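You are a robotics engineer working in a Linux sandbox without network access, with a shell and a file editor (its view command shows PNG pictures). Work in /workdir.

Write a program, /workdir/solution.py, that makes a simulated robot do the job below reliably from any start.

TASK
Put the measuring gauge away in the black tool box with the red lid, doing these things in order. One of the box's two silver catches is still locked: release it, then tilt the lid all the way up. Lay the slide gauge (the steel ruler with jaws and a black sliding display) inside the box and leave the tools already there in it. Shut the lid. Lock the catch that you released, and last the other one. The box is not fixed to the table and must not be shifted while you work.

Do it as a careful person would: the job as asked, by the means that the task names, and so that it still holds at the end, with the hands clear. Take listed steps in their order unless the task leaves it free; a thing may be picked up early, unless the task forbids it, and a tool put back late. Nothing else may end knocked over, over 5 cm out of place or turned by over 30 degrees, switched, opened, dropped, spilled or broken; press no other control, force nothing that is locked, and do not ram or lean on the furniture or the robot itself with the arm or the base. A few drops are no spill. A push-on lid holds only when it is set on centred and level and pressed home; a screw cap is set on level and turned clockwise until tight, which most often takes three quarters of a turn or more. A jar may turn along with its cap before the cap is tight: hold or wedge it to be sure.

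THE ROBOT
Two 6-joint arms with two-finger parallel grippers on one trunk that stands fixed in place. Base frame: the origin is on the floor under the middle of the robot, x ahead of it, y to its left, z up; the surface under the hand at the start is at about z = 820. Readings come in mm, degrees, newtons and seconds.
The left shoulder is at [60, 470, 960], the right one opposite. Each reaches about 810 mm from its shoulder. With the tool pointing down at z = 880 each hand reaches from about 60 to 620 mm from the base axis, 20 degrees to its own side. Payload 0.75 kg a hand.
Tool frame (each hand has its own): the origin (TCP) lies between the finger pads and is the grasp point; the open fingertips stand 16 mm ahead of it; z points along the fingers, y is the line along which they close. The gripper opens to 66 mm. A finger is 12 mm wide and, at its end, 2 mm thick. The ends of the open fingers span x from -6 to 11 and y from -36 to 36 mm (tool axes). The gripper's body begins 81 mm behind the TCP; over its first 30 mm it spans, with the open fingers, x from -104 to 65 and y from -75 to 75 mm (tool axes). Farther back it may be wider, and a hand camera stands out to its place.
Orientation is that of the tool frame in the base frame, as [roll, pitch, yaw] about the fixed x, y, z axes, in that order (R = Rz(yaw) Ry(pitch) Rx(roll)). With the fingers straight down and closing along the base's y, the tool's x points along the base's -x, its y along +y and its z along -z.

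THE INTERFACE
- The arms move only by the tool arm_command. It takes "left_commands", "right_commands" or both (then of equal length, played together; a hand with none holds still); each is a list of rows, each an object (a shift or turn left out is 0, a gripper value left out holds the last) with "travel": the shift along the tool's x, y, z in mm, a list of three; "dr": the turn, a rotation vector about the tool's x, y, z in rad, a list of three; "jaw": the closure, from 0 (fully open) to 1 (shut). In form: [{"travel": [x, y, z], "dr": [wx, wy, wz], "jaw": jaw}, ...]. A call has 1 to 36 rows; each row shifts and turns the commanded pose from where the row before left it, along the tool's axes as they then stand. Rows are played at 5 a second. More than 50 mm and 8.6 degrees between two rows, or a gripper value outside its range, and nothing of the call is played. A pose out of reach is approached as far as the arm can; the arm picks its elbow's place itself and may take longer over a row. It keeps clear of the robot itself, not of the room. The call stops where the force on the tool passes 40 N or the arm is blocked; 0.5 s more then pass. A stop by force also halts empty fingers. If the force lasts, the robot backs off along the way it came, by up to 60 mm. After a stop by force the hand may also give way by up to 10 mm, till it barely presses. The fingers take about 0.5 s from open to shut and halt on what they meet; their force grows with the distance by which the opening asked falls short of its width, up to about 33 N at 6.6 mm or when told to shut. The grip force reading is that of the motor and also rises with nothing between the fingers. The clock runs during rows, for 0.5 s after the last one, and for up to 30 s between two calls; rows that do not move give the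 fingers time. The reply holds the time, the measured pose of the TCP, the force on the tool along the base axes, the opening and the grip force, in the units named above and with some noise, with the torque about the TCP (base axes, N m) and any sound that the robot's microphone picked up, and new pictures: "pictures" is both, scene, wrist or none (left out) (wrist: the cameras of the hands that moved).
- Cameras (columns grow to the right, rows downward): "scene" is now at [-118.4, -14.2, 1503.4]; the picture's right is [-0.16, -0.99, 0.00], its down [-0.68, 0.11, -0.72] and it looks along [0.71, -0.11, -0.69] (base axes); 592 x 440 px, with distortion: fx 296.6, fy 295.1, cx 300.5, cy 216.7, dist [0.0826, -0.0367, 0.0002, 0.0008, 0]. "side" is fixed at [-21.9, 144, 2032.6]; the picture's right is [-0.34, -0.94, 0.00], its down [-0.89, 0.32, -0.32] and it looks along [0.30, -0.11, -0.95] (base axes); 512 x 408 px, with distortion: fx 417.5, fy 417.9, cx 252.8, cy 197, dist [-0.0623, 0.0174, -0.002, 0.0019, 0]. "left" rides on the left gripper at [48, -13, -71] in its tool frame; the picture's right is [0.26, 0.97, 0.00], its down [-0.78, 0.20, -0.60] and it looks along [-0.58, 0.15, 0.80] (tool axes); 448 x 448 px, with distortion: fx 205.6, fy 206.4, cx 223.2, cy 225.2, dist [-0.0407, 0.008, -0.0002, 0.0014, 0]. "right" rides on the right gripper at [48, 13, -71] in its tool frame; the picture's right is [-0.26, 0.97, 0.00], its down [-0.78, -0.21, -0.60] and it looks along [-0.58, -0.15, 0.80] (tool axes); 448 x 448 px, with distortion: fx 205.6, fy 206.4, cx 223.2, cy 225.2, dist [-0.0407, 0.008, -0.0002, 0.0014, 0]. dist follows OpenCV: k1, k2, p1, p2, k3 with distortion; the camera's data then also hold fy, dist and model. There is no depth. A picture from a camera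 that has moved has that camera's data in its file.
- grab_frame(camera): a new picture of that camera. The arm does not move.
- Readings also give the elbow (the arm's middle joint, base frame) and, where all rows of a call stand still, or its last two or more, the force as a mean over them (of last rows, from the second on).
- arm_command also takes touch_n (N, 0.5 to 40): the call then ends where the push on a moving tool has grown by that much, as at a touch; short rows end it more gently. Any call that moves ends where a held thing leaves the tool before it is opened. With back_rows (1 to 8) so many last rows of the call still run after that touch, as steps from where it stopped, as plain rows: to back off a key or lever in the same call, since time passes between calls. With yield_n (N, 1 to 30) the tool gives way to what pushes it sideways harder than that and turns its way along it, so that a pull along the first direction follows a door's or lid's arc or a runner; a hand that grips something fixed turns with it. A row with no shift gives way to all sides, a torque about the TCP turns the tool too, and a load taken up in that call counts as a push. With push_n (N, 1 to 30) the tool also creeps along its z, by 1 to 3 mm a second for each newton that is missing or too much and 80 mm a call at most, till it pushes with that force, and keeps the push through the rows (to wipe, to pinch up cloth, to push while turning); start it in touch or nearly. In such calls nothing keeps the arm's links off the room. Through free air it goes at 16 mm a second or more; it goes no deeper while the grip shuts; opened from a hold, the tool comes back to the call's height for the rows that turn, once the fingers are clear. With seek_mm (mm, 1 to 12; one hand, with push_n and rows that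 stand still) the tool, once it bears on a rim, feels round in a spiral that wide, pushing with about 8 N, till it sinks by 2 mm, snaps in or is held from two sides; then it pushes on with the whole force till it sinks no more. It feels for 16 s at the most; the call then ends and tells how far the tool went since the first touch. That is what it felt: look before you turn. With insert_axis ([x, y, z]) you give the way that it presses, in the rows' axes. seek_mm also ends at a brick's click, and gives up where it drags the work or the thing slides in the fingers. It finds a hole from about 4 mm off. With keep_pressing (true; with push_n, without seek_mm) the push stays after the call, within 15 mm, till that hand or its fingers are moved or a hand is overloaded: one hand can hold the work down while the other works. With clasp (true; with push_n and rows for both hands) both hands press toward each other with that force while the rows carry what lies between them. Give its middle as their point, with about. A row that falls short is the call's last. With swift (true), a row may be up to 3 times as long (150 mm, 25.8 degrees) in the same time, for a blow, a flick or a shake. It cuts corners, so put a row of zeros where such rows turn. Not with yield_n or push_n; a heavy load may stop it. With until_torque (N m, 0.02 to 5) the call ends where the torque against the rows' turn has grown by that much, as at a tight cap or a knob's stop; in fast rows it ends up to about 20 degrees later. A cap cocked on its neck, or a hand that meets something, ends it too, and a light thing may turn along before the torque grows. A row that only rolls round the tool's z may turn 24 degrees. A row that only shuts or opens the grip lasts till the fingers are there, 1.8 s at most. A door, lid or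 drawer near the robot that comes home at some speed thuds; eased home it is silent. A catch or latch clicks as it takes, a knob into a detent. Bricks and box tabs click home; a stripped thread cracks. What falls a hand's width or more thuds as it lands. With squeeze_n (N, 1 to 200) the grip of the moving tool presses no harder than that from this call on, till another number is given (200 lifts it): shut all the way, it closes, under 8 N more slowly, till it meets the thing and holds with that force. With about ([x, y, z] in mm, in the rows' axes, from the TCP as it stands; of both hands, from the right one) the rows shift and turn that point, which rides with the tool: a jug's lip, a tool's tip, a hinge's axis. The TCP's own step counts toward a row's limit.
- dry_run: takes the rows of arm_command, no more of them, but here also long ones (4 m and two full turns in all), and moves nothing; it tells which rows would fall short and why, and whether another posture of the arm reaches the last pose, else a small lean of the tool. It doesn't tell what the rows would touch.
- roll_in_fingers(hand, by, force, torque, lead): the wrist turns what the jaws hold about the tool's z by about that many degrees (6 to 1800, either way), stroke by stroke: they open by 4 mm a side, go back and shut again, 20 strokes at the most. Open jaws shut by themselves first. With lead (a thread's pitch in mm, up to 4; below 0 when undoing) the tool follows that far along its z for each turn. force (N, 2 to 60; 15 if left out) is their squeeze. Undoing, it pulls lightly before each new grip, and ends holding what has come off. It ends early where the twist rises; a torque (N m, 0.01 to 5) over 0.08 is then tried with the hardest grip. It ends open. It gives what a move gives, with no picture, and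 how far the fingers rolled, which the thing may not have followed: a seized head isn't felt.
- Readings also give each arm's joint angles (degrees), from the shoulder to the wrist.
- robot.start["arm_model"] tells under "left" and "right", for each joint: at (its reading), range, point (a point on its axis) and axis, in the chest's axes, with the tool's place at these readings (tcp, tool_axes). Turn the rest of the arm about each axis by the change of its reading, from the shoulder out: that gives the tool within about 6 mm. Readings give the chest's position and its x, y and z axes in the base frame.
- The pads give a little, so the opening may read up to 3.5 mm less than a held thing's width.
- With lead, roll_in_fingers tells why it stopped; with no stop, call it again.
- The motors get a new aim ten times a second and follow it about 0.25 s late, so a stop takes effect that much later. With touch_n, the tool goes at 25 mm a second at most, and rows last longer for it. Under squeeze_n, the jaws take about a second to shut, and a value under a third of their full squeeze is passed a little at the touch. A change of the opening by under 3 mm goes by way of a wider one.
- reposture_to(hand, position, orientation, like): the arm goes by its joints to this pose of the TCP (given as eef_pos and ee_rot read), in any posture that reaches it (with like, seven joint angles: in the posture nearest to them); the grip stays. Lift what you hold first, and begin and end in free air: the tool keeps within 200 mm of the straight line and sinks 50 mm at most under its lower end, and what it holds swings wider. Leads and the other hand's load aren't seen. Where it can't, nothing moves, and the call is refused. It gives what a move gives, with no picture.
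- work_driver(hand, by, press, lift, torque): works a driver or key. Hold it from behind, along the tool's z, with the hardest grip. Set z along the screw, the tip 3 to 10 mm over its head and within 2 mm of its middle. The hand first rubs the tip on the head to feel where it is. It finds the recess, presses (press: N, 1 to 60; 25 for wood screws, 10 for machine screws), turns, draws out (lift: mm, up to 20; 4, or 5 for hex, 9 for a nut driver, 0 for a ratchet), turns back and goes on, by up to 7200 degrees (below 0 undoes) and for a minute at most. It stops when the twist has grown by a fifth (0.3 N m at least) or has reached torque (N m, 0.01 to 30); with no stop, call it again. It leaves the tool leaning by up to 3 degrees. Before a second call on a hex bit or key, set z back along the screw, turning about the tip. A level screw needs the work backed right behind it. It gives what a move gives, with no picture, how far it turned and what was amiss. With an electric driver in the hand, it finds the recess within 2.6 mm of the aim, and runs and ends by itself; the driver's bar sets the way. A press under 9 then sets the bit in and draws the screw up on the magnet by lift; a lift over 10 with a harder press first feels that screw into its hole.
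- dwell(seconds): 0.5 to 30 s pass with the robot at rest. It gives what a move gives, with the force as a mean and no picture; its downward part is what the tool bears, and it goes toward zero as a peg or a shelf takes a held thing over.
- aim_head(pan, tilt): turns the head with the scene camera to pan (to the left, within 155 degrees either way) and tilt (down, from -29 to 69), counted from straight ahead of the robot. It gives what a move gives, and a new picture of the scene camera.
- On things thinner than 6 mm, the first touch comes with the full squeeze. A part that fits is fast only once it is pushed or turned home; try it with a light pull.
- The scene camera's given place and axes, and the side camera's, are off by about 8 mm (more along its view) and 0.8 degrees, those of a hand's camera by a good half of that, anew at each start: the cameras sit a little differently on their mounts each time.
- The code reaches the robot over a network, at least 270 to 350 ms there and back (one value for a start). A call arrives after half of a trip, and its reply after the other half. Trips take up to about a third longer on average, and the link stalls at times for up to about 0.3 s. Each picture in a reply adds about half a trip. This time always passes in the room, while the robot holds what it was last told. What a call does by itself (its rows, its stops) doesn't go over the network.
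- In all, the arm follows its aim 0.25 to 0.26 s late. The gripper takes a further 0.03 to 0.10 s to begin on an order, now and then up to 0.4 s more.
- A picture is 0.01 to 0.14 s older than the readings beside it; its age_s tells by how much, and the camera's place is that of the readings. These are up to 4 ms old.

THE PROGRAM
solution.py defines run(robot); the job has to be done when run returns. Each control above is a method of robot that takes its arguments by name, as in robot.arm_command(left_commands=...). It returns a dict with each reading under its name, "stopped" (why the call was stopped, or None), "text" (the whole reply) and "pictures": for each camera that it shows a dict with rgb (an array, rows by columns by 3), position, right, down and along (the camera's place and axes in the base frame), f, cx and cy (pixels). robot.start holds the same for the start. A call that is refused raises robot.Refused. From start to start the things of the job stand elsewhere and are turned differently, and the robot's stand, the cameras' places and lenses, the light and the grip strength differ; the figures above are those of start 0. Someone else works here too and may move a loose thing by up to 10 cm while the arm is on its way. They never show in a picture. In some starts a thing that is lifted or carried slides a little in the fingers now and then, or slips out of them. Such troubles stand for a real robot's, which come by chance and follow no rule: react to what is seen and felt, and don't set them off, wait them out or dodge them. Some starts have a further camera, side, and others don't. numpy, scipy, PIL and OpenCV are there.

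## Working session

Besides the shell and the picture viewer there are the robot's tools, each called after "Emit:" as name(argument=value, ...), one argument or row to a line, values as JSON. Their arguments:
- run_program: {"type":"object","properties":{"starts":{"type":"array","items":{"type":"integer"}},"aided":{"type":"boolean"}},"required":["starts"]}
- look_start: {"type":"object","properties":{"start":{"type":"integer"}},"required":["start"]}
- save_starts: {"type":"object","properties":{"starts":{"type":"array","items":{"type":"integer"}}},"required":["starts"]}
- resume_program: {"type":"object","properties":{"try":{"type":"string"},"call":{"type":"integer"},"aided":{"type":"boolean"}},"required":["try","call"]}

Start 0 reads:
t: 0.0
left_eef_pos: [300.5, 470.4, 1158.1]
left_ee_rot: [-180.0, -0.4, -180.0]
left_contact_force: [1.0, 0.7, 0.3]
left_torque: [-0.01, -0.06, -0.02]
left_opening: 65.9
left_grasp_force: 0.1
left_joint angles: [-0.1, -19.2, 0.0, 90.8, 0.0, 108.9, -0.2]
left_elbow: [17.0, 470.1, 1263.1]
right_eef_pos: [300.6, -469.9, 1158.5]
right_ee_rot: [-179.9, -0.3, -179.9]
right_contact_force: [0.0, -0.5, -0.6]
right_torque: [0.0, -0.04, 0.02]
right_opening: 65.9
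right_grasp_force: 0.1
right_joint angles: [0.0, -19.2, 0.0, 90.7, -0.1, 108.9, -0.2]
right_elbow: [17.1, -470.1, 1263.0]
chest position: [0.0, 0.1, 959.9]
chest axes: [[1.0, 0.0, 0.0], [0.0, 1.0, 0.0], [0.0, 0.0, 1.0]]
head pan, tilt: [-9.1, 43.9]
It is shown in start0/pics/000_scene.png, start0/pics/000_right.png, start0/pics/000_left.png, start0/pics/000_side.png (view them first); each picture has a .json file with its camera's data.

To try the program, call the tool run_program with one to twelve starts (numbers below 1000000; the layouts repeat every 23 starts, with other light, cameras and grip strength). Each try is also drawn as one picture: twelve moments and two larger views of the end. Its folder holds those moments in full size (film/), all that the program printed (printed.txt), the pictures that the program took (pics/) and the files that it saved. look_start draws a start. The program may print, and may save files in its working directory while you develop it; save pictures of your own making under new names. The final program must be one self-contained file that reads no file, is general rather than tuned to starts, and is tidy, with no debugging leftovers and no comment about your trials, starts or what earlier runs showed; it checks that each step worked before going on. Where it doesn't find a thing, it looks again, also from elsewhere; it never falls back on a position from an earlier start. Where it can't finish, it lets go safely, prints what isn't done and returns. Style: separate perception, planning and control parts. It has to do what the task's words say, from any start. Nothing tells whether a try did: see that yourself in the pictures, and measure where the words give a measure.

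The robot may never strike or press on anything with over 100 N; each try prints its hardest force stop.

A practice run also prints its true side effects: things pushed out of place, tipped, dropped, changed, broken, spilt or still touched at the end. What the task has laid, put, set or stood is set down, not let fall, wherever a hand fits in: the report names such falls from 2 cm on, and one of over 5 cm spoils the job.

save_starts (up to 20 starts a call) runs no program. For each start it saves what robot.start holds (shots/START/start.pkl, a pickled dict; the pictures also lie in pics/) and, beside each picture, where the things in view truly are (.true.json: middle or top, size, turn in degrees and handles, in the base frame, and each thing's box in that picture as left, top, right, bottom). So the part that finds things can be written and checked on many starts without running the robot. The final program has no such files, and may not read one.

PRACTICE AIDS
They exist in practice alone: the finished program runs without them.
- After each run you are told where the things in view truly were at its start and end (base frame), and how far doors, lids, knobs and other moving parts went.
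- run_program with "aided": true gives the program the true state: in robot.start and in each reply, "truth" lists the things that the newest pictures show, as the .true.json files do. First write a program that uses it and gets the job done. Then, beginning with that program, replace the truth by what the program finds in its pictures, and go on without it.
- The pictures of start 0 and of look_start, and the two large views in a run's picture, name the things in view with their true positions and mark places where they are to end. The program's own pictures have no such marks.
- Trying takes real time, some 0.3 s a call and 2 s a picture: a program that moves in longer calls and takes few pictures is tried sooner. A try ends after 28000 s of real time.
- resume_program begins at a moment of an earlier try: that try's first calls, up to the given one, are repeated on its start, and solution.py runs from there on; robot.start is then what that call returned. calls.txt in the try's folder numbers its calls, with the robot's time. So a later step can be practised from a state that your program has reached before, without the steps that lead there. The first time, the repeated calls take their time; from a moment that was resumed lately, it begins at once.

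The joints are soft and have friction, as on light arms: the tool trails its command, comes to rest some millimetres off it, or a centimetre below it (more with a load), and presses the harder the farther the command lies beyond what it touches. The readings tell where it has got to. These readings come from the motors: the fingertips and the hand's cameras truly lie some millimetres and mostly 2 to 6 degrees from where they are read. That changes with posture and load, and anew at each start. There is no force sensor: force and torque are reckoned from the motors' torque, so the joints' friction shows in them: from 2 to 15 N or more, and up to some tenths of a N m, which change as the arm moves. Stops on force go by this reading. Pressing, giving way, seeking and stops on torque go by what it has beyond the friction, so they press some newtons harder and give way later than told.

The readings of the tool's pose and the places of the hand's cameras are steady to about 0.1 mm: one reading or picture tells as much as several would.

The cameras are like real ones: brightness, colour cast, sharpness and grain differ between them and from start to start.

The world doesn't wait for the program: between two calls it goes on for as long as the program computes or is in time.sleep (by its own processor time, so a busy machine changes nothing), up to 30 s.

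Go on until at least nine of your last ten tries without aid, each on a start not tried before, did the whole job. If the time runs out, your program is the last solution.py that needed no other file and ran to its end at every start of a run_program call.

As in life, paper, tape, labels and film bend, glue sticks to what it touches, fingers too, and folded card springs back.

```bash
cd /workdir; ls -laR . | head -50; cat start0/pics/*.json; nproc; free -g; python3 -c "import cv2, numpy, scipy; print(cv2.__version__, numpy.__version__, scipy.__version__)"; pip list 2>/dev/null
```

```text
.:
total 16
drwxr-xr-x  4 agent agent 4096 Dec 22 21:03 .
drwxr-xr-x 22 root  root  4096 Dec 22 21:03 ..
drwxr-xr-x  2 agent agent 4096 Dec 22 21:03 pics
drwxr-xr-x  3 agent agent 4096 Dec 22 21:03 start0

./pics:
total 8
drwxr-xr-x 2 agent agent 4096 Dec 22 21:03 .
drwxr-xr-x 4 agent agent 4096 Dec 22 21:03 ..

./start0:
total 12
drwxr-xr-x 3 agent agent 4096 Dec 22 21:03 .
drwxr-xr-x 4 agent agent 4096 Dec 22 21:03 ..
drwxr-xr-x 2 agent agent 4096 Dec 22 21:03 pics

./start0/pics:
total 1320
drwxr-xr-x 2 agent agent   4096 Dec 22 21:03 .
drwxr-xr-x 3 agent agent   4096 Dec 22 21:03 ..
-rw-r--r-- 1 agent agent    274 Jan  1  1970 000_left.json
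-rw-r--r-- 1 agent agent 292276 Jan  1  1970 000_left.png
-rw-r--r-- 1 agent agent    277 Jan  1  1970 000_right.json
-rw-r--r-- 1 agent agent 279196 Jan  1  1970 000_right.png
-rw-r--r-- 1 agent agent    276 Jan  1  1970 000_scene.json
-rw-r--r-- 1 agent agent 389189 Jan  1  1970 000_scene.png
-rw-r--r-- 1 agent agent    275 Jan  1  1970 000_side.json
-rw-r--r-- 1 agent agent 355587 Jan  1  1970 000_side.png
{"position": [254.1, 458.7, 1229.4], "right": [-0.2535, 0.9673, 0.0024], "down": [0.7806, 0.2031, 0.5911], "along": [0.5713, 0.1517, -0.8066], "f": 205.6, "cx": 223.2, "cy": 225.2, "fy": 206.4, "dist": [-0.0407, 0.008, -0.0002, 0.0014, 0], "model": "radial", "age_s": 0.055}{"position": [253.0, -457.4, 1228.9], "right": [0.2555, 0.9667, -0.0018], "down": [0.7792, -0.2049, 0.5924], "along": [0.5724, -0.1527, -0.8057], "f": 205.6, "cx": 223.2, "cy": 225.2, "fy": 206.4, "dist": [-0.0407, 0.008, -0.0002, 0.0014, 0], "model": "radial", "age_s": 0.048}{"position": [-118.4, -14.2, 1503.4], "right": [-0.1579, -0.9874, 0.0], "down": [-0.6845, 0.1095, -0.7208], "along": [0.7117, -0.1138, -0.6932], "f": 296.6, "cx": 300.5, "cy": 216.7, "fy": 295.1, "dist": [0.0826, -0.0367, 0.0002, 0.0008, 0], "model": "radial", "age_s": 0.047}{"position": [-21.9, 144.0, 2032.6], "right": [-0.3394, -0.9406, 0.0], "down": [-0.8912, 0.3216, -0.3199], "along": [0.3009, -0.1086, -0.9475], "f": 417.5, "cx": 252.8, "cy": 197.0, "fy": 417.9, "dist": [-0.0623, 0.0174, -0.002, 0.0019, 0], "model": "radial", "age_s": 0.032}2
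               total        used        free      shared  buff/cache   available
Mem:               3           0           3           0           0           3
Swap:              0           0           0
4.12.0 2.3.5 1.16.1
```

View /workdir/start0/pics/000_scene.png

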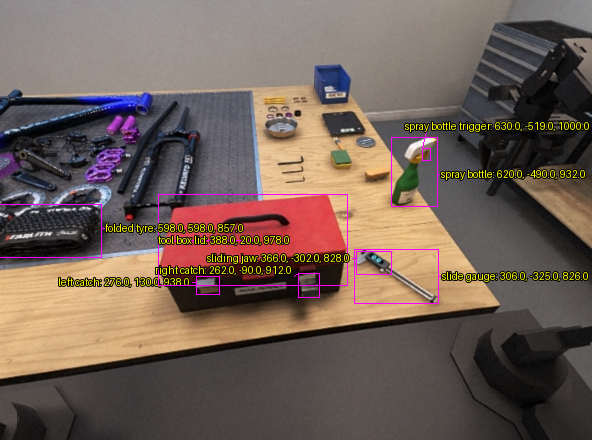

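View /workdir/start0/pics/000_right.png

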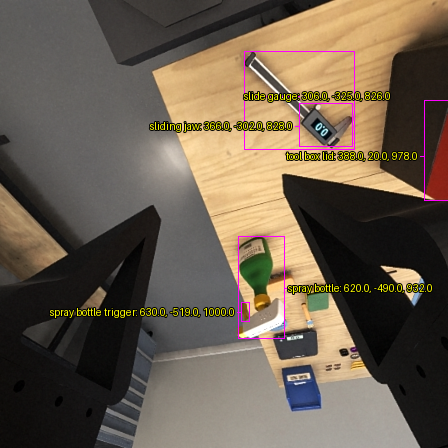

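View /workdir/start0/pics/000_left.png

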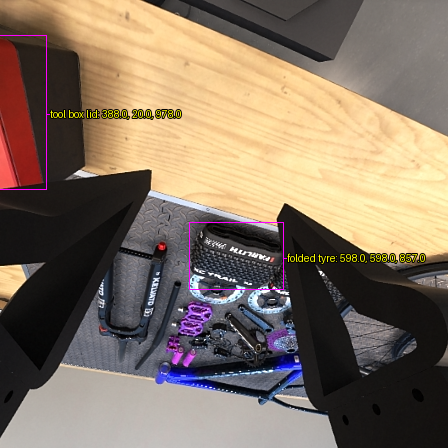

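View /workdir/start0/pics/000_side.png

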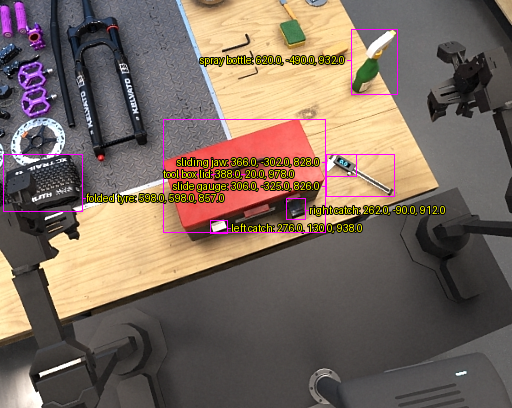

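Emit:
save_starts(
  starts=[0,1,2,3,4,5,6,7,8,9,10,11,12,13,14,15,16,17,18,19],
)

```text
shots/0: start.pkl, pics/000_scene.true.json, pics/000_right.true.json, pics/000_left.true.json, pics/000_side.true.json
shots/1: start.pkl, pics/000_scene.true.json, pics/000_right.true.json, pics/000_left.true.json, pics/000_side.true.json
shots/2: start.pkl, pics/000_scene.true.json, pics/000_right.true.json, pics/000_left.true.json, pics/000_side.true.json
shots/3: start.pkl, pics/000_scene.true.json, pics/000_right.true.json, pics/000_left.true.json, pics/000_side.true.json
shots/4: start.pkl, pics/000_scene.true.json, pics/000_right.true.json, pics/000_left.true.json, pics/000_side.true.json
shots/5: start.pkl, pics/000_scene.true.json, pics/000_right.true.json, pics/000_left.true.json, pics/000_side.true.json
shots/6: start.pkl, pics/000_scene.true.json, pics/000_right.true.json, pics/000_left.true.json, pics/000_side.true.json
shots/7: start.pkl, pics/000_scene.true.json, pics/000_right.true.json, pics/000_left.true.json, pics/000_side.true.json
shots/8: start.pkl, pics/000_scene.true.json, pics/000_right.true.json, pics/000_left.true.json, pics/000_side.true.json
shots/9: start.pkl, pics/000_scene.true.json, pics/000_right.true.json, pics/000_left.true.json, pics/000_side.true.json
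shots/10: start.pkl, pics/000_scene.true.json, pics/000_right.true.json, pics/000_left.true.json, pics/000_side.true.json
shots/11: start.pkl, pics/000_scene.true.json, pics/000_right.true.json, pics/000_left.true.json, pics/000_side.true.json
shots/12: start.pkl, pics/000_scene.true.json, pics/000_right.true.json, pics/000_left.true.json, pics/000_side.true.json
shots/13: start.pkl, pics/000_scene.true.json, pics/000_right.true.json, pics/000_left.true.json, pics/000_side.true.json
shots/14: start.pkl, pics/000_scene.true.json, pics/000_right.true.json, pics/000_left.true.json, pics/000_side.true.json
shots/15: start.pkl, pics/000_scene.true.json, pics/000_right.true.json, pics/000_left.true.json, pics/000_side.true.json
shots/16: start.pkl, pics/000_scene.true.json, pics/000_right.true.json, pics/000_left.true.json, pics/000_side.true.json
shots/17: start.pkl, pics/000_scene.true.json, pics/000_right.true.json, pics/000_left.true.json, pics/000_side.true.json
shots/18: start.pkl, pics/000_scene.true.json, pics/000_right.true.json, pics/000_left.true.json, pics/000_side.true.json
shots/19: start.pkl, pics/000_scene.true.json, pics/000_right.true.json, pics/000_left.true.json, pics/000_side.true.json
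```

```bash
cd /workdir; ls -R shots | head -40; for f in shots/0/pics/*.true.json; do echo $f; cat $f; echo; done
```

```text
shots:
0
1
10
11
12
13
14
15
16
17
18
19
2
3
4
5
6
7
8
9

shots/0:
pics
start.pkl

shots/0/pics:
000_left.json
000_left.png
000_left.true.json
000_right.json
000_right.png
000_right.true.json
000_scene.json
000_scene.png
000_scene.true.json
000_side.json
000_side.png
000_side.true.json

shots/0/pics/000_left.true.json
{"time_s": 0.0, "things": [{"name": "left catch", "centre": [276.0, 130.0, 938.0], "handles": [[266.0, 130.0, 957.0]], "moves": "turns", "axis": [0.0, -1.0, 0.0], "pivot": [288.0, 130.0, 915.0], "now": 0.1, "shut_open": [0.0, 70.0]}, {"name": "tool box lid", "centre": [388.0, 20.0, 978.0], "handles": [[278.0, 20.0, 946.0]], "moves": "turns", "axis": [0.0, 1.0, 0.0], "pivot": [492.0, 20.0, 940.0], "now": -0.0, "shut_open": [0.0, 105.0], "box": [-4, 35, 46, 189]}, {"name": "slide gauge", "centre": [306.0, -325.0, 826.0], "size": [220.0, 58.0, 12.0], "yaw": -143.0, "tilt": 0, "foot_top_z": [820.0, 832.0]}, {"name": "right catch", "centre": [262.0, -90.0, 912.0], "handles": [[241.0, -90.0, 909.0]], "moves": "turns", "axis": [0.0, -1.0, 0.0], "pivot": [288.0, -90.0, 915.0], "now": 70.0, "shut_open": [0.0, 70.0]}, {"name": "spray bottle trigger", "centre": [630.0, -519.0, 1000.0], "handles": [[633.0, -525.0, 995.0]], "moves": "turns", "axis": [0.94, 0.34, 0.0], "pivot": [629.0, -515.0, 1023.0], "now": -0.0, "shut_open": [0.0, 20.0]}, {"name": "sliding jaw", "centre": [366.0, -302.0, 828.0], "handles": [[358.0, -310.0, 831.0]], "moves": "slides", "axis": [-0.8, -0.6, 0.0], "now": 0.0, "shut_open": [0.0, 125.0]}, {"name": "spray bottle", "centre": [620.0, -490.0, 932.0], "size": [99.0, 52.0, 225.0], "yaw": 110.0, "tilt": 0, "foot_top_z":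 [820.0, 1045.0]}, {"name": "folded tyre", "centre": [598.0, 598.0, 857.0], "size": [230.0, 143.0, 74.0], "yaw": -91.0, "tilt": 0, "foot_top_z": [820.0, 894.0], "box": [189, 222, 283, 289]}]}
shots/0/pics/000_right.true.json
{"time_s": 0.0, "things": [{"name": "left catch", "centre": [276.0, 130.0, 938.0], "handles": [[266.0, 130.0, 957.0]], "moves": "turns", "axis": [0.0, -1.0, 0.0], "pivot": [288.0, 130.0, 915.0], "now": 0.1, "shut_open": [0.0, 70.0]}, {"name": "tool box lid", "centre": [388.0, 20.0, 978.0], "handles": [[278.0, 20.0, 946.0]], "moves": "turns", "axis": [0.0, 1.0, 0.0], "pivot": [492.0, 20.0, 940.0], "now": -0.0, "shut_open": [0.0, 105.0], "box": [424, 100, 453, 200]}, {"name": "slide gauge", "centre": [306.0, -325.0, 826.0], "size": [220.0, 58.0, 12.0], "yaw": -143.0, "tilt": 0, "foot_top_z": [820.0, 832.0], "box": [244, 51, 354, 149]}, {"name": "right catch", "centre": [262.0, -90.0, 912.0], "handles": [[241.0, -90.0, 909.0]], "moves": "turns", "axis": [0.0, -1.0, 0.0], "pivot": [288.0, -90.0, 915.0], "now": 70.0, "shut_open": [0.0, 70.0]}, {"name": "spray bottle trigger", "centre": [630.0, -519.0, 1000.0], "handles": [[633.0, -525.0, 995.0]], "moves": "turns", "axis": [0.94, 0.34, 0.0], "pivot": [629.0, -515.0, 1023.0], "now": -0.0, "shut_open": [0.0, 20.0], "box": [241, 302, 249, 321]}, {"name": "sliding jaw", "centre": [366.0, -302.0, 828.0], "handles": [[358.0, -310.0, 831.0]], "moves": "slides", "axis": [-0.8, -0.6, 0.0], "now": 0.0, "shut_open": [0.0, 125.0], "box": [299, 103, 352, 146]}, {"name": "spray bottle", "centre": [620.0, -490.0, 932.0], "size": [99.0, 52.0, 225.0], "yaw": 110.0, "tilt": 0, "foot_top_z": [820.0, 1045.0], "box": [238, 236, 284, 338]}, {"name": "folded tyre", "centre": [598.0, 598.0, 857.0], "size": [230.0, 143.0, 74.0], "yaw":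 -91.0, "tilt": 0, "foot_top_z": [820.0, 894.0]}]}
shots/0/pics/000_scene.true.json
{"time_s": 0.0, "things": [{"name": "left catch", "centre": [276.0, 130.0, 938.0], "handles": [[266.0, 130.0, 957.0]], "moves": "turns", "axis": [0.0, -1.0, 0.0], "pivot": [288.0, 130.0, 915.0], "now": 0.1, "shut_open": [0.0, 70.0], "box": [196, 276, 219, 294]}, {"name": "tool box lid", "centre": [388.0, 20.0, 978.0], "handles": [[278.0, 20.0, 946.0]], "moves": "turns", "axis": [0.0, 1.0, 0.0], "pivot": [492.0, 20.0, 940.0], "now": -0.0, "shut_open": [0.0, 105.0], "box": [158, 194, 347, 285]}, {"name": "slide gauge", "centre": [306.0, -325.0, 826.0], "size": [220.0, 58.0, 12.0], "yaw": -143.0, "tilt": 0, "foot_top_z": [820.0, 832.0], "box": [354, 249, 438, 303]}, {"name": "right catch", "centre": [262.0, -90.0, 912.0], "handles": [[241.0, -90.0, 909.0]], "moves": "turns", "axis": [0.0, -1.0, 0.0], "pivot": [288.0, -90.0, 915.0], "now": 70.0, "shut_open": [0.0, 70.0], "box": [298, 273, 319, 297]}, {"name": "spray bottle trigger", "centre": [630.0, -519.0, 1000.0], "handles": [[633.0, -525.0, 995.0]], "moves": "turns", "axis": [0.94, 0.34, 0.0], "pivot": [629.0, -515.0, 1023.0], "now": -0.0, "shut_open": [0.0, 20.0], "box": [422, 148, 430, 160]}, {"name": "sliding jaw", "centre": [366.0, -302.0, 828.0], "handles": [[358.0, -310.0, 831.0]], "moves": "slides", "axis": [-0.8, -0.6, 0.0], "now": 0.0, "shut_open": [0.0, 125.0], "box": [356, 251, 391, 274]}, {"name": "spray bottle", "centre": [620.0, -490.0, 932.0], "size": [99.0, 52.0, 225.0], "yaw": 110.0, "tilt": 0, "foot_top_z": [820.0, 1045.0], "box": [391, 137, 437, 206]}, {"name": "folded tyre", "centre": [598.0, 598.0, 857.0], "size": [230.0, 143.0, 74.0], "yaw": -91.0, "tilt": 0, "foot_top_z": [820.0, 894.0], "box": [-3, 204, 101, 257]}]}
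shots/0/pics/000_side.true.json
{"time_s": 0.0, "things": [{"name": "left catch", "centre": [276.0, 130.0, 938.0], "handles": [[266.0, 130.0, 957.0]], "moves": "turns", "axis": [0.0, -1.0, 0.0], "pivot": [288.0, 130.0, 915.0], "now": 0.1, "shut_open": [0.0, 70.0], "box": [210, 220, 227, 233]}, {"name": "tool box lid", "centre": [388.0, 20.0, 978.0], "handles": [[278.0, 20.0, 946.0]], "moves": "turns", "axis": [0.0, 1.0, 0.0], "pivot": [492.0, 20.0, 940.0], "now": -0.0, "shut_open": [0.0, 105.0], "box": [163, 119, 325, 232]}, {"name": "slide gauge", "centre": [306.0, -325.0, 826.0], "size": [220.0, 58.0, 12.0], "yaw": -143.0, "tilt": 0, "foot_top_z": [820.0, 832.0], "box": [326, 154, 394, 196]}, {"name": "right catch", "centre": [262.0, -90.0, 912.0], "handles": [[241.0, -90.0, 909.0]], "moves": "turns", "axis": [0.0, -1.0, 0.0], "pivot": [288.0, -90.0, 915.0], "now": 70.0, "shut_open": [0.0, 70.0], "box": [286, 198, 305, 219]}, {"name": "spray bottle trigger", "centre": [630.0, -519.0, 1000.0], "handles": [[633.0, -525.0, 995.0]], "moves": "turns", "axis": [0.94, 0.34, 0.0], "pivot": [629.0, -515.0, 1023.0], "now": -0.0, "shut_open": [0.0, 20.0]}, {"name": "sliding jaw", "centre": [366.0, -302.0, 828.0], "handles": [[358.0, -310.0, 831.0]], "moves": "slides", "axis": [-0.8, -0.6, 0.0], "now": 0.0, "shut_open": [0.0, 125.0], "box": [326, 154, 356, 176]}, {"name": "spray bottle", "centre": [620.0, -490.0, 932.0], "size": [99.0, 52.0, 225.0], "yaw": 110.0, "tilt": 0, "foot_top_z": [820.0, 1045.0], "box": [351, 29, 397, 94]}, {"name": "folded tyre", "centre": [598.0, 598.0, 857.0], "size": [230.0, 143.0, 74.0], "yaw": -91.0, "tilt": 0, "foot_top_z": [820.0, 894.0], "box": [3, 154, 82, 211]}]}
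```

Emit:
save_starts(
  starts=[20,21,22,23,24,25,26,27,28,29,30,31,32,33,34,35,36,37,38,39],
)

```text
shots/20: start.pkl, pics/000_scene.true.json, pics/000_right.true.json, pics/000_left.true.json, pics/000_side.true.json
shots/21: start.pkl, pics/000_scene.true.json, pics/000_right.true.json, pics/000_left.true.json, pics/000_side.true.json
shots/22: start.pkl, pics/000_scene.true.json, pics/000_right.true.json, pics/000_left.true.json, pics/000_side.true.json
shots/23: start.pkl, pics/000_scene.true.json, pics/000_right.true.json, pics/000_left.true.json, pics/000_side.true.json
shots/24: start.pkl, pics/000_scene.true.json, pics/000_right.true.json, pics/000_left.true.json, pics/000_side.true.json
shots/25: start.pkl, pics/000_scene.true.json, pics/000_right.true.json, pics/000_left.true.json, pics/000_side.true.json
shots/26: start.pkl, pics/000_scene.true.json, pics/000_right.true.json, pics/000_left.true.json, pics/000_side.true.json
shots/27: start.pkl, pics/000_scene.true.json, pics/000_right.true.json, pics/000_left.true.json, pics/000_side.true.json
shots/28: start.pkl, pics/000_scene.true.json, pics/000_right.true.json, pics/000_left.true.json, pics/000_side.true.json
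shots/29: start.pkl, pics/000_scene.true.json, pics/000_right.true.json, pics/000_left.true.json, pics/000_side.true.json
shots/30: start.pkl, pics/000_scene.true.json, pics/000_right.true.json, pics/000_left.true.json, pics/000_side.true.json
shots/31: start.pkl, pics/000_scene.true.json, pics/000_right.true.json, pics/000_left.true.json, pics/000_side.true.json
shots/32: start.pkl, pics/000_scene.true.json, pics/000_right.true.json, pics/000_left.true.json, pics/000_side.true.json
shots/33: start.pkl, pics/000_scene.true.json, pics/000_right.true.json, pics/000_left.true.json, pics/000_side.true.json
shots/34: start.pkl, pics/000_scene.true.json, pics/000_right.true.json, pics/000_left.true.json, pics/000_side.true.json
shots/35: start.pkl, pics/000_scene.true.json, pics/000_right.true.json, pics/000_left.true.json, pics/000_side.true.json
shots/36: start.pkl, pics/000_scene.true.json, pics/000_right.true.json, pics/000_left.true.json, pics/000_side.true.json
shots/37: start.pkl, pics/000_scene.true.json, pics/000_right.true.json, pics/000_left.true.json, pics/000_side.true.json
shots/38: start.pkl, pics/000_scene.true.json, pics/000_right.true.json, pics/000_left.true.json, pics/000_side.true.json
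shots/39: start.pkl, pics/000_scene.true.json, pics/000_right.true.json, pics/000_left.true.json, pics/000_side.true.json
```

```bash
cd /workdir; cat > /tmp/summ.py <<'E'
import json,pickle,numpy as np,sys
for s in range(40):
    t=json.load(open(f'shots/{s}/pics/000_scene.true.json'))
    d={x['name']:x for x in t['things']}
    p=pickle.load(open(f'shots/{s}/start.pkl','rb'))
    l=d['tool box lid'];g=d['slide gauge']
    yaw=np.degrees(np.arctan2(-l['axis'][0],l['axis'][1]))
    lc,rc=d['left catch'],d['right catch']
    print(s,'lid',l['centre'],'piv',l['pivot'],'yaw %.1f'%yaw,l['shut_open'],'L',lc['now'],'R',rc['now'],'dist %.0f'%np.linalg.norm(np.subtract(lc['pivot'],rc['pivot'])),lc['pivot'][2],'| g',g['centre'],g['size'],g['yaw'],d['sliding jaw']['now'],list(p['pictures']),[ (k,d[k]['centre']) for k in d if k not in('left catch','right catch','tool box lid','slide gauge','sliding jaw','spray bottle trigger')])
p=pickle.load(open(f'shots/0/start.pkl','rb'))
for k,v in p.items():
    if k!='pictures': print(k,v)
print({k:(v if k!='rgb' else v.shape) for k,v in p['pictures']['scene'].items()})
E
python3 /tmp/summ.py
```

```text
0 lid [388.0, 20.0, 978.0] piv [492.0, 20.0, 940.0] yaw -0.0 [0.0, 105.0] L 0.1 R 70.0 dist 220 915.0 | g [306.0, -325.0, 826.0] [220.0, 58.0, 12.0] -143.0 0.0 ['scene', 'right', 'left', 'side'] [('spray bottle', [620.0, -490.0, 932.0]), ('folded tyre', [598.0, 598.0, 857.0])]
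1 lid [458.0, 93.0, 978.0] piv [562.0, 93.0, 940.0] yaw -0.0 [0.0, 105.0] L 0.1 R 70.0 dist 220 915.0 | g [316.0, -217.0, 826.0] [220.0, 58.0, 12.0] 142.0 0.0 ['scene', 'right', 'left', 'side'] [('spray bottle', [620.0, -490.0, 932.0]), ('folded tyre', [598.0, 598.0, 857.0])]
2 lid [508.0, 30.0, 978.0] piv [612.0, 30.0, 940.0] yaw -0.0 [0.0, 105.0] L 0.1 R 70.0 dist 220 915.0 | g [345.0, -483.0, 826.0] [220.0, 58.0, 12.0] -120.0 0.0 ['scene', 'right', 'left', 'side'] []
3 lid [362.0, -30.0, 978.0] piv [466.0, -30.0, 940.0] yaw -0.0 [0.0, 105.0] L 0.1 R 70.0 dist 220 915.0 | g [416.0, -416.0, 826.0] [220.0, 58.0, 12.0] -49.0 0.0 ['scene', 'right', 'left', 'side'] [('spray bottle', [620.0, -540.0, 932.0]), ('folded tyre', [598.0, 548.0, 857.0])]
4 lid [427.0, 20.0, 978.0] piv [531.0, 20.0, 940.0] yaw -0.0 [0.0, 105.0] L 0.1 R 70.0 dist 220 915.0 | g [387.0, -424.0, 826.0] [220.0, 58.0, 12.0] -39.0 0.0 ['scene', 'right', 'left', 'side'] [('spray bottle', [620.0, -490.0, 932.0]), ('folded tyre', [598.0, 598.0, 857.0])]
5 lid [367.0, 70.0, 978.0] piv [471.0, 70.0, 940.0] yaw -0.0 [0.0, 105.0] L 0.1 R 70.0 dist 220 915.0 | g [534.0, -281.0, 826.0] [220.0, 58.0, 12.0] 14.0 0.0 ['scene', 'right', 'left', 'side'] [('spray bottle', [670.0, -440.0, 932.0])]
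6 lid [412.0, 20.0, 978.0] piv [516.0, 20.0, 940.0] yaw -0.0 [0.0, 105.0] L 0.1 R 70.0 dist 220 915.0 | g [325.0, -280.0, 826.0] [220.0, 58.0, 12.0] 35.0 0.0 ['scene', 'right', 'left', 'side'] [('spray bottle', [620.0, -490.0, 932.0]), ('folded tyre', [598.0, 598.0, 857.0])]
7 lid [458.0, -12.0, 978.0] piv [562.0, -12.0, 940.0] yaw -0.0 [0.0, 105.0] L 0.1 R 70.0 dist 220 915.0 | g [419.0, -398.0, 826.0] [220.0, 58.0, 12.0] -164.0 0.0 ['scene', 'right', 'left', 'side'] [('spray bottle', [620.0, -490.0, 932.0]), ('folded tyre', [598.0, 598.0, 857.0])]
8 lid [426.0, 20.0, 978.0] piv [530.0, 20.0, 940.0] yaw -0.0 [0.0, 105.0] L 0.1 R 70.0 dist 220 915.0 | g [280.0, -383.0, 826.0] [220.0, 58.0, 12.0] -99.0 0.0 ['scene', 'right', 'left', 'side'] [('spray bottle', [620.0, -490.0, 932.0]), ('folded tyre', [598.0, 598.0, 857.0])]
9 lid [377.0, 70.0, 978.0] piv [481.0, 70.0, 940.0] yaw -0.0 [0.0, 105.0] L 0.1 R 70.0 dist 220 915.0 | g [432.0, -369.0, 826.0] [220.0, 58.0, 12.0] -80.0 0.0 ['scene', 'right', 'left', 'side'] [('spray bottle', [620.0, -440.0, 932.0])]
10 lid [433.0, 70.0, 978.0] piv [537.0, 70.0, 940.0] yaw -0.0 [0.0, 105.0] L 0.1 R 70.0 dist 220 915.0 | g [469.0, -415.0, 826.0] [220.0, 58.0, 12.0] -4.0 0.0 ['scene', 'right', 'left', 'side'] []
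11 lid [361.0, 20.0, 978.0] piv [465.0, 20.0, 940.0] yaw -0.0 [0.0, 105.0] L 0.1 R 70.0 dist 220 915.0 | g [318.0, -365.0, 826.0] [220.0, 58.0, 12.0] -59.0 0.0 ['scene', 'right', 'left', 'side'] [('spray bottle', [670.0, -490.0, 932.0])]
12 lid [458.0, -86.0, 978.0] piv [562.0, -86.0, 940.0] yaw -0.0 [0.0, 105.0] L 0.1 R 70.0 dist 220 915.0 | g [374.0, -461.0, 826.0] [220.0, 58.0, 12.0] -46.0 0.0 ['scene', 'right', 'left', 'side'] [('spray bottle', [620.0, -540.0, 932.0]), ('folded tyre', [598.0, 548.0, 857.0])]
13 lid [388.0, 20.0, 978.0] piv [492.0, 20.0, 940.0] yaw -0.0 [0.0, 105.0] L 0.1 R 70.0 dist 220 915.0 | g [285.0, -449.0, 826.0] [220.0, 58.0, 12.0] -57.0 0.0 ['scene', 'right', 'left', 'side'] [('spray bottle', [620.0, -490.0, 932.0]), ('folded tyre', [598.0, 598.0, 857.0])]
14 lid [421.0, 20.0, 978.0] piv [525.0, 20.0, 940.0] yaw -0.0 [0.0, 105.0] L 0.1 R 70.0 dist 220 915.0 | g [412.0, -352.0, 826.0] [220.0, 58.0, 12.0] -29.0 0.0 ['scene', 'right', 'left', 'side'] [('spray bottle', [620.0, -490.0, 932.0]), ('folded tyre', [598.0, 598.0, 857.0])]
15 lid [458.0, 178.0, 978.0] piv [562.0, 178.0, 940.0] yaw -0.0 [0.0, 105.0] L 0.1 R 70.0 dist 220 915.0 | g [327.0, -321.0, 826.0] [220.0, 58.0, 12.0] -140.0 0.0 ['scene', 'right', 'left', 'side'] [('spray bottle', [620.0, -490.0, 932.0]), ('folded tyre', [598.0, 598.0, 857.0]), ('tool box', [459.0, 178.0, 882.0])]
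16 lid [456.0, -30.0, 978.0] piv [560.0, -30.0, 940.0] yaw -0.0 [0.0, 105.0] L 0.1 R 70.0 dist 220 915.0 | g [514.0, -398.0, 826.0] [220.0, 58.0, 12.0] 21.0 0.0 ['scene', 'right', 'left', 'side'] []
17 lid [458.0, 57.0, 978.0] piv [562.0, 57.0, 940.0] yaw -0.0 [0.0, 105.0] L 0.1 R 70.0 dist 220 915.0 | g [474.0, -266.0, 826.0] [220.0, 58.0, 12.0] -38.0 0.0 ['scene', 'right', 'left', 'side'] [('spray bottle', [620.0, -490.0, 932.0]), ('folded tyre', [598.0, 598.0, 857.0])]
18 lid [458.0, 2.0, 978.0] piv [562.0, 2.0, 940.0] yaw -0.0 [0.0, 105.0] L 0.1 R 70.0 dist 220 915.0 | g [396.0, -363.0, 826.0] [220.0, 58.0, 12.0] -13.0 0.0 ['scene', 'right', 'left', 'side'] [('spray bottle', [620.0, -540.0, 932.0]), ('folded tyre', [598.0, 548.0, 857.0])]
19 lid [458.0, -3.0, 978.0] piv [562.0, -3.0, 940.0] yaw -0.0 [0.0, 105.0] L 0.1 R 70.0 dist 220 915.0 | g [286.0, -435.0, 826.0] [220.0, 58.0, 12.0] -62.0 0.0 ['scene', 'right', 'left', 'side'] [('folded tyre', [598.0, 398.0, 857.0])]
20 lid [413.0, 20.0, 978.0] piv [517.0, 20.0, 940.0] yaw -0.0 [0.0, 105.0] L 0.1 R 70.0 dist 220 915.0 | g [407.0, -424.0, 826.0] [220.0, 58.0, 12.0] -117.0 0.0 ['scene', 'right', 'left', 'side'] [('spray bottle', [670.0, -490.0, 932.0])]
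21 lid [426.0, -30.0, 978.0] piv [530.0, -30.0, 940.0] yaw -0.0 [0.0, 105.0] L 0.1 R 70.0 dist 220 915.0 | g [418.0, -402.0, 826.0] [220.0, 58.0, 12.0] 17.0 0.0 ['scene', 'right', 'left', 'side'] [('spray bottle', [620.0, -540.0, 932.0]), ('folded tyre', [598.0, 548.0, 857.0])]
22 lid [458.0, -11.0, 978.0] piv [562.0, -11.0, 940.0] yaw -0.0 [0.0, 105.0] L 0.1 R 70.0 dist 220 915.0 | g [428.0, -443.0, 826.0] [220.0, 58.0, 12.0] -145.0 0.0 ['scene', 'right', 'left', 'side'] [('spray bottle', [620.0, -490.0, 932.0]), ('folded tyre', [598.0, 598.0, 857.0])]
23 lid [388.0, 20.0, 978.0] piv [492.0, 20.0, 940.0] yaw -0.0 [0.0, 105.0] L 0.1 R 70.0 dist 220 915.0 | g [306.0, -325.0, 826.0] [220.0, 58.0, 12.0] -143.0 0.0 ['scene', 'right', 'left', 'side'] [('spray bottle', [620.0, -490.0, 932.0]), ('folded tyre', [598.0, 598.0, 857.0])]
24 lid [458.0, 93.0, 978.0] piv [562.0, 93.0, 940.0] yaw -0.0 [0.0, 105.0] L 0.1 R 70.0 dist 220 915.0 | g [316.0, -217.0, 826.0] [220.0, 58.0, 12.0] 142.0 0.0 ['scene', 'right', 'left', 'side'] [('spray bottle', [620.0, -490.0, 932.0]), ('folded tyre', [598.0, 598.0, 857.0])]
25 lid [508.0, 30.0, 978.0] piv [612.0, 30.0, 940.0] yaw -0.0 [0.0, 105.0] L 0.1 R 70.0 dist 220 915.0 | g [345.0, -483.0, 826.0] [220.0, 58.0, 12.0] -120.0 0.0 ['scene', 'right', 'left', 'side'] []
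26 lid [362.0, -30.0, 978.0] piv [466.0, -30.0, 940.0] yaw -0.0 [0.0, 105.0] L 0.1 R 70.0 dist 220 915.0 | g [416.0, -416.0, 826.0] [220.0, 58.0, 12.0] -49.0 0.0 ['scene', 'right', 'left', 'side'] [('spray bottle', [620.0, -540.0, 932.0]), ('folded tyre', [598.0, 548.0, 857.0])]
27 lid [427.0, 20.0, 978.0] piv [531.0, 20.0, 940.0] yaw -0.0 [0.0, 105.0] L 0.1 R 70.0 dist 220 915.0 | g [387.0, -424.0, 826.0] [220.0, 58.0, 12.0] -39.0 0.0 ['scene', 'right', 'left', 'side'] [('spray bottle', [620.0, -490.0, 932.0]), ('folded tyre', [598.0, 598.0, 857.0])]
28 lid [367.0, 70.0, 978.0] piv [471.0, 70.0, 940.0] yaw -0.0 [0.0, 105.0] L 0.1 R 70.0 dist 220 915.0 | g [534.0, -281.0, 826.0] [220.0, 58.0, 12.0] 14.0 0.0 ['scene', 'right', 'left', 'side'] [('spray bottle', [670.0, -440.0, 932.0])]
29 lid [412.0, 20.0, 978.0] piv [516.0, 20.0, 940.0] yaw -0.0 [0.0, 105.0] L 0.1 R 70.0 dist 220 915.0 | g [325.0, -280.0, 826.0] [220.0, 58.0, 12.0] 35.0 0.0 ['scene', 'right', 'left', 'side'] [('spray bottle', [620.0, -490.0, 932.0]), ('folded tyre', [598.0, 598.0, 857.0])]
30 lid [458.0, -12.0, 978.0] piv [562.0, -12.0, 940.0] yaw -0.0 [0.0, 105.0] L 0.1 R 70.0 dist 220 915.0 | g [419.0, -398.0, 826.0] [220.0, 58.0, 12.0] -164.0 0.0 ['scene', 'right', 'left', 'side'] [('spray bottle', [620.0, -490.0, 932.0]), ('folded tyre', [598.0, 598.0, 857.0])]
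31 lid [426.0, 20.0, 978.0] piv [530.0, 20.0, 940.0] yaw -0.0 [0.0, 105.0] L 0.1 R 70.0 dist 220 915.0 | g [280.0, -383.0, 826.0] [220.0, 58.0, 12.0] -99.0 0.0 ['scene', 'right', 'left', 'side'] [('spray bottle', [620.0, -490.0, 932.0]), ('folded tyre', [598.0, 598.0, 857.0])]
32 lid [377.0, 70.0, 978.0] piv [481.0, 70.0, 940.0] yaw -0.0 [0.0, 105.0] L 0.1 R 70.0 dist 220 915.0 | g [432.0, -369.0, 826.0] [220.0, 58.0, 12.0] -80.0 0.0 ['scene', 'right', 'left', 'side'] [('spray bottle', [620.0, -440.0, 932.0])]
33 lid [433.0, 70.0, 978.0] piv [537.0, 70.0, 940.0] yaw -0.0 [0.0, 105.0] L 0.1 R 70.0 dist 220 915.0 | g [469.0, -415.0, 826.0] [220.0, 58.0, 12.0] -4.0 0.0 ['scene', 'right', 'left', 'side'] []
34 lid [361.0, 20.0, 978.0] piv [465.0, 20.0, 940.0] yaw -0.0 [0.0, 105.0] L 0.1 R 70.0 dist 220 915.0 | g [318.0, -365.0, 826.0] [220.0, 58.0, 12.0] -59.0 0.0 ['scene', 'right', 'left', 'side'] [('spray bottle', [670.0, -490.0, 932.0])]
35 lid [458.0, -86.0, 978.0] piv [562.0, -86.0, 940.0] yaw -0.0 [0.0, 105.0] L 0.1 R 70.0 dist 220 915.0 | g [374.0, -461.0, 826.0] [220.0, 58.0, 12.0] -46.0 0.0 ['scene', 'right', 'left', 'side'] [('spray bottle', [620.0, -540.0, 932.0]), ('folded tyre', [598.0, 548.0, 857.0])]
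36 lid [388.0, 20.0, 978.0] piv [492.0, 20.0, 940.0] yaw -0.0 [0.0, 105.0] L 0.1 R 70.0 dist 220 915.0 | g [285.0, -449.0, 826.0] [220.0, 58.0, 12.0] -57.0 0.0 ['scene', 'right', 'left', 'side'] [('spray bottle', [620.0, -490.0, 932.0]), ('folded tyre', [598.0, 598.0, 857.0])]
37 lid [421.0, 20.0, 978.0] piv [525.0, 20.0, 940.0] yaw -0.0 [0.0, 105.0] L 0.1 R 70.0 dist 220 915.0 | g [412.0, -352.0, 826.0] [220.0, 58.0, 12.0] -29.0 0.0 ['scene', 'right', 'left', 'side'] [('spray bottle', [620.0, -490.0, 932.0]), ('folded tyre', [598.0, 598.0, 857.0])]
38 lid [458.0, 178.0, 978.0] piv [562.0, 178.0, 940.0] yaw -0.0 [0.0, 105.0] L 0.1 R 70.0 dist 220 915.0 | g [327.0, -321.0, 826.0] [220.0, 58.0, 12.0] -140.0 0.0 ['scene', 'right', 'left', 'side'] [('spray bottle', [620.0, -490.0, 932.0]), ('folded tyre', [598.0, 598.0, 857.0]), ('tool box', [459.0, 178.0, 882.0])]
39 lid [456.0, -30.0, 978.0] piv [560.0, -30.0, 940.0] yaw -0.0 [0.0, 105.0] L 0.1 R 70.0 dist 220 915.0 | g [514.0, -398.0, 826.0] [220.0, 58.0, 12.0] 21.0 0.0 ['scene', 'right', 'left', 'side'] []
stopped None
text t: 0.0
left_eef_pos: [300.5, 470.4, 1158.1]
left_ee_rot: [-180.0, -0.4, -180.0]
left_contact_force: [1.0, 0.7, 0.3]
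left_torque: [-0.01, -0.06, -0.02]
left_opening: 65.9
left_grasp_force: 0.1
left_joint angles: [-0.1, -19.2, 0.0, 90.8, 0.0, 108.9, -0.2]
left_elbow: [17.0, 470.1, 1263.1]
right_eef_pos: [300.6, -469.9, 1158.5]
right_ee_rot: [-179.9, -0.3, -179.9]
right_contact_force: [0.0, -0.5, -0.6]
right_torque: [0.0, -0.04, 0.02]
right_opening: 65.9
right_grasp_force: 0.1
right_joint angles: [0.0, -19.2, 0.0, 90.7, -0.1, 108.9, -0.2]
right_elbow: [17.1, -470.1, 1263.0]
chest position: [0.0, 0.1, 959.9]
chest axes: [[1.0, 0.0, 0.0], [0.0, 1.0, 0.0], [0.0, 0.0, 1.0]]
head pan, tilt: [-9.1, 43.9]
t 0.0
left_eef_pos [300.5, 470.4, 1158.1]
left_ee_rot [-180.0, -0.4, -180.0]
left_contact_force [1.0, 0.7, 0.3]
left_torque [-0.01, -0.06, -0.02]
left_opening 65.9
left_grasp_force 0.1
left_joint angles [-0.1, -19.2, 0.0, 90.8, 0.0, 108.9, -0.2]
left_elbow [17.0, 470.1, 1263.1]
right_eef_pos [300.6, -469.9, 1158.5]
right_ee_rot [-179.9, -0.3, -179.9]
right_contact_force [0.0, -0.5, -0.6]
right_torque [0.0, -0.04, 0.02]
right_opening 65.9
right_grasp_force 0.1
right_joint angles [0.0, -19.2, 0.0, 90.7, -0.1, 108.9, -0.2]
right_elbow [17.1, -470.1, 1263.0]
chest position [0.0, 0.1, 959.9]
chest axes [[1.0, 0.0, 0.0], [0.0, 1.0, 0.0], [0.0, 0.0, 1.0]]
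head pan, tilt [-9.1, 43.9]
arm_model {'left': {'at': [-0.1, -19.22, 0.0, 90.76, 0.0, 108.93, -0.18], 'range': [[-175.0, 175.0], [-104.0, 70.0], [0.0, 0.0], [2.0, 178.0], [-175.0, 175.0], [-105.0, 126.0], [-175.0, 175.0]], 'point': [[60.0, 470.0, -48.0], [60.0, 470.0, 0.0], [60.0, 470.0, 0.0], [17.5, 469.9, 302.9], [207.2, 470.3, 366.2], [302.0, 470.4, 397.9], [301.2, 470.4, 293.1]], 'axis': [[0.0, 0.0, -1.0], [-0.0017, 1.0, 0.0], [0.0, 0.0, 0.0], [-0.0017, 1.0, 0.0], [-0.9485, -0.0016, -0.3167], [-0.0017, 1.0, 0.0001], [0.0082, 0.0, 1.0]], 'slides': [False, False, False, False, False, False, False], 'tcp': [300.5, 470.4, 198.1], 'tool_axes': [[-1.0, 0.0006, 0.0074], [0.0006, 1.0, 0.0], [-0.0074, 0.0, -1.0]]}, 'right': {'at': [0.04, -19.23, 0.0, 90.71, -0.07, 108.89, -0.15], 'range': [[-175.0, 175.0], [-104.0, 70.0], [0.0, 0.0], [2.0, 178.0], [-175.0, 175.0], [-105.0, 126.0], [-175.0, 175.0]], 'point': [[60.0, -470.0, -48.1], [60.0, -470.0, 0.0], [60.0, -470.0, 0.0], [17.4, -470.0, 302.9], [207.1, -469.9, 366.4], [301.9, -469.8, 398.1], [301.2, -469.9, 293.4]], 'axis': [[0.0, 0.0, 1.0], [-0.0008, 1.0, 0.0], [0.0, 0.0, 0.0], [-0.0008, 1.0, 0.0], [0.9482, 0.0007, 0.3175], [-0.0004, 1.0, -0.0011], [-0.0065, -0.0011, -1.0]], 'slides': [False, False, False, False, False, False, False], 'tcp': [300.7, -470.0, 198.4], 'tool_axes': [[-1.0, -0.0022, 0.0057], [-0.0022, 1.0, -0.0011], [-0.0057, -0.0011, -1.0]]}}
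{'position': array([-118.4,  -14.2, 1503.4]), 'right': array([-0.1579, -0.9874,  0.    ]), 'down': array([-0.6845,  0.1095, -0.7208]), 'along': array([ 0.7117, -0.1138, -0.6932]), 'f': 296.6, 'cx': 300.5, 'cy': 216.7, 'fy': 295.1, 'dist': array([ 0.0826, -0.0367,  0.0002,  0.0008,  0.    ]), 'model': 'radial', 'age_s': 0.047, 'rgb': (440, 592, 3)}
```

```bash
cd /workdir; mkdir -p my; cat > my/mont.py <<'E'
import cv2,sys,numpy as np
def mont(files,out,cols=3,scale=1.0,crop=None,label=True):
    ims=[]
    for f in files:
        im=cv2.imread(f) if isinstance(f,str) else f
        if crop: im=im[crop[1]:crop[3],crop[0]:crop[2]]
        im=cv2.resize(im,None,fx=scale,fy=scale,interpolation=cv2.INTER_CUBIC if scale>1 else cv2.INTER_AREA)
        if label and isinstance(f,str): cv2.putText(im,'/'.join(f.split('/')[-3:]).replace('/pics',''),(3,12),0,0.4,(0,255,255),1)
        ims.append(im)
    h=max(i.shape[0] for i in ims);w=max(i.shape[1] for i in ims)
    rows=(len(ims)+cols-1)//cols
    M=np.zeros((rows*h,cols*w,3),np.uint8)
    for k,i in enumerate(ims):
        M[k//cols*h:k//cols*h+i.shape[0],k%cols*w:k%cols*w+i.shape[1]]=i
    cv2.imwrite(out,M)
if __name__=='__main__':
    mont(sys.argv[4:],sys.argv[1],int(sys.argv[2]),float(sys.argv[3]))
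E
python3 -c "
import sys;sys.path.insert(0,'my')
from mont import *
mont([f'shots/{s}/pics/000_scene.png' for s in range(12)],'my/m1.png',3,1)
mont([f'shots/{s}/pics/000_scene.png' for s in range(12,24)],'my/m2.png',3,1)
mont(['shots/0/pics/000_scene.png'],'my/m3.png',1,4,crop=(140,170,460,340))
"
grep -o '{"name": "tool box",[^}]*}' shots/15/pics/000_scene.true.json
```

```text
{"name": "tool box", "centre": [459.0, 178.0, 882.0], "size": [400.0, 214.0, 124.0], "yaw": -90.0, "tilt": 0, "foot_top_z": [820.0, 944.0], "box": [150, 223, 314, 254]}
```

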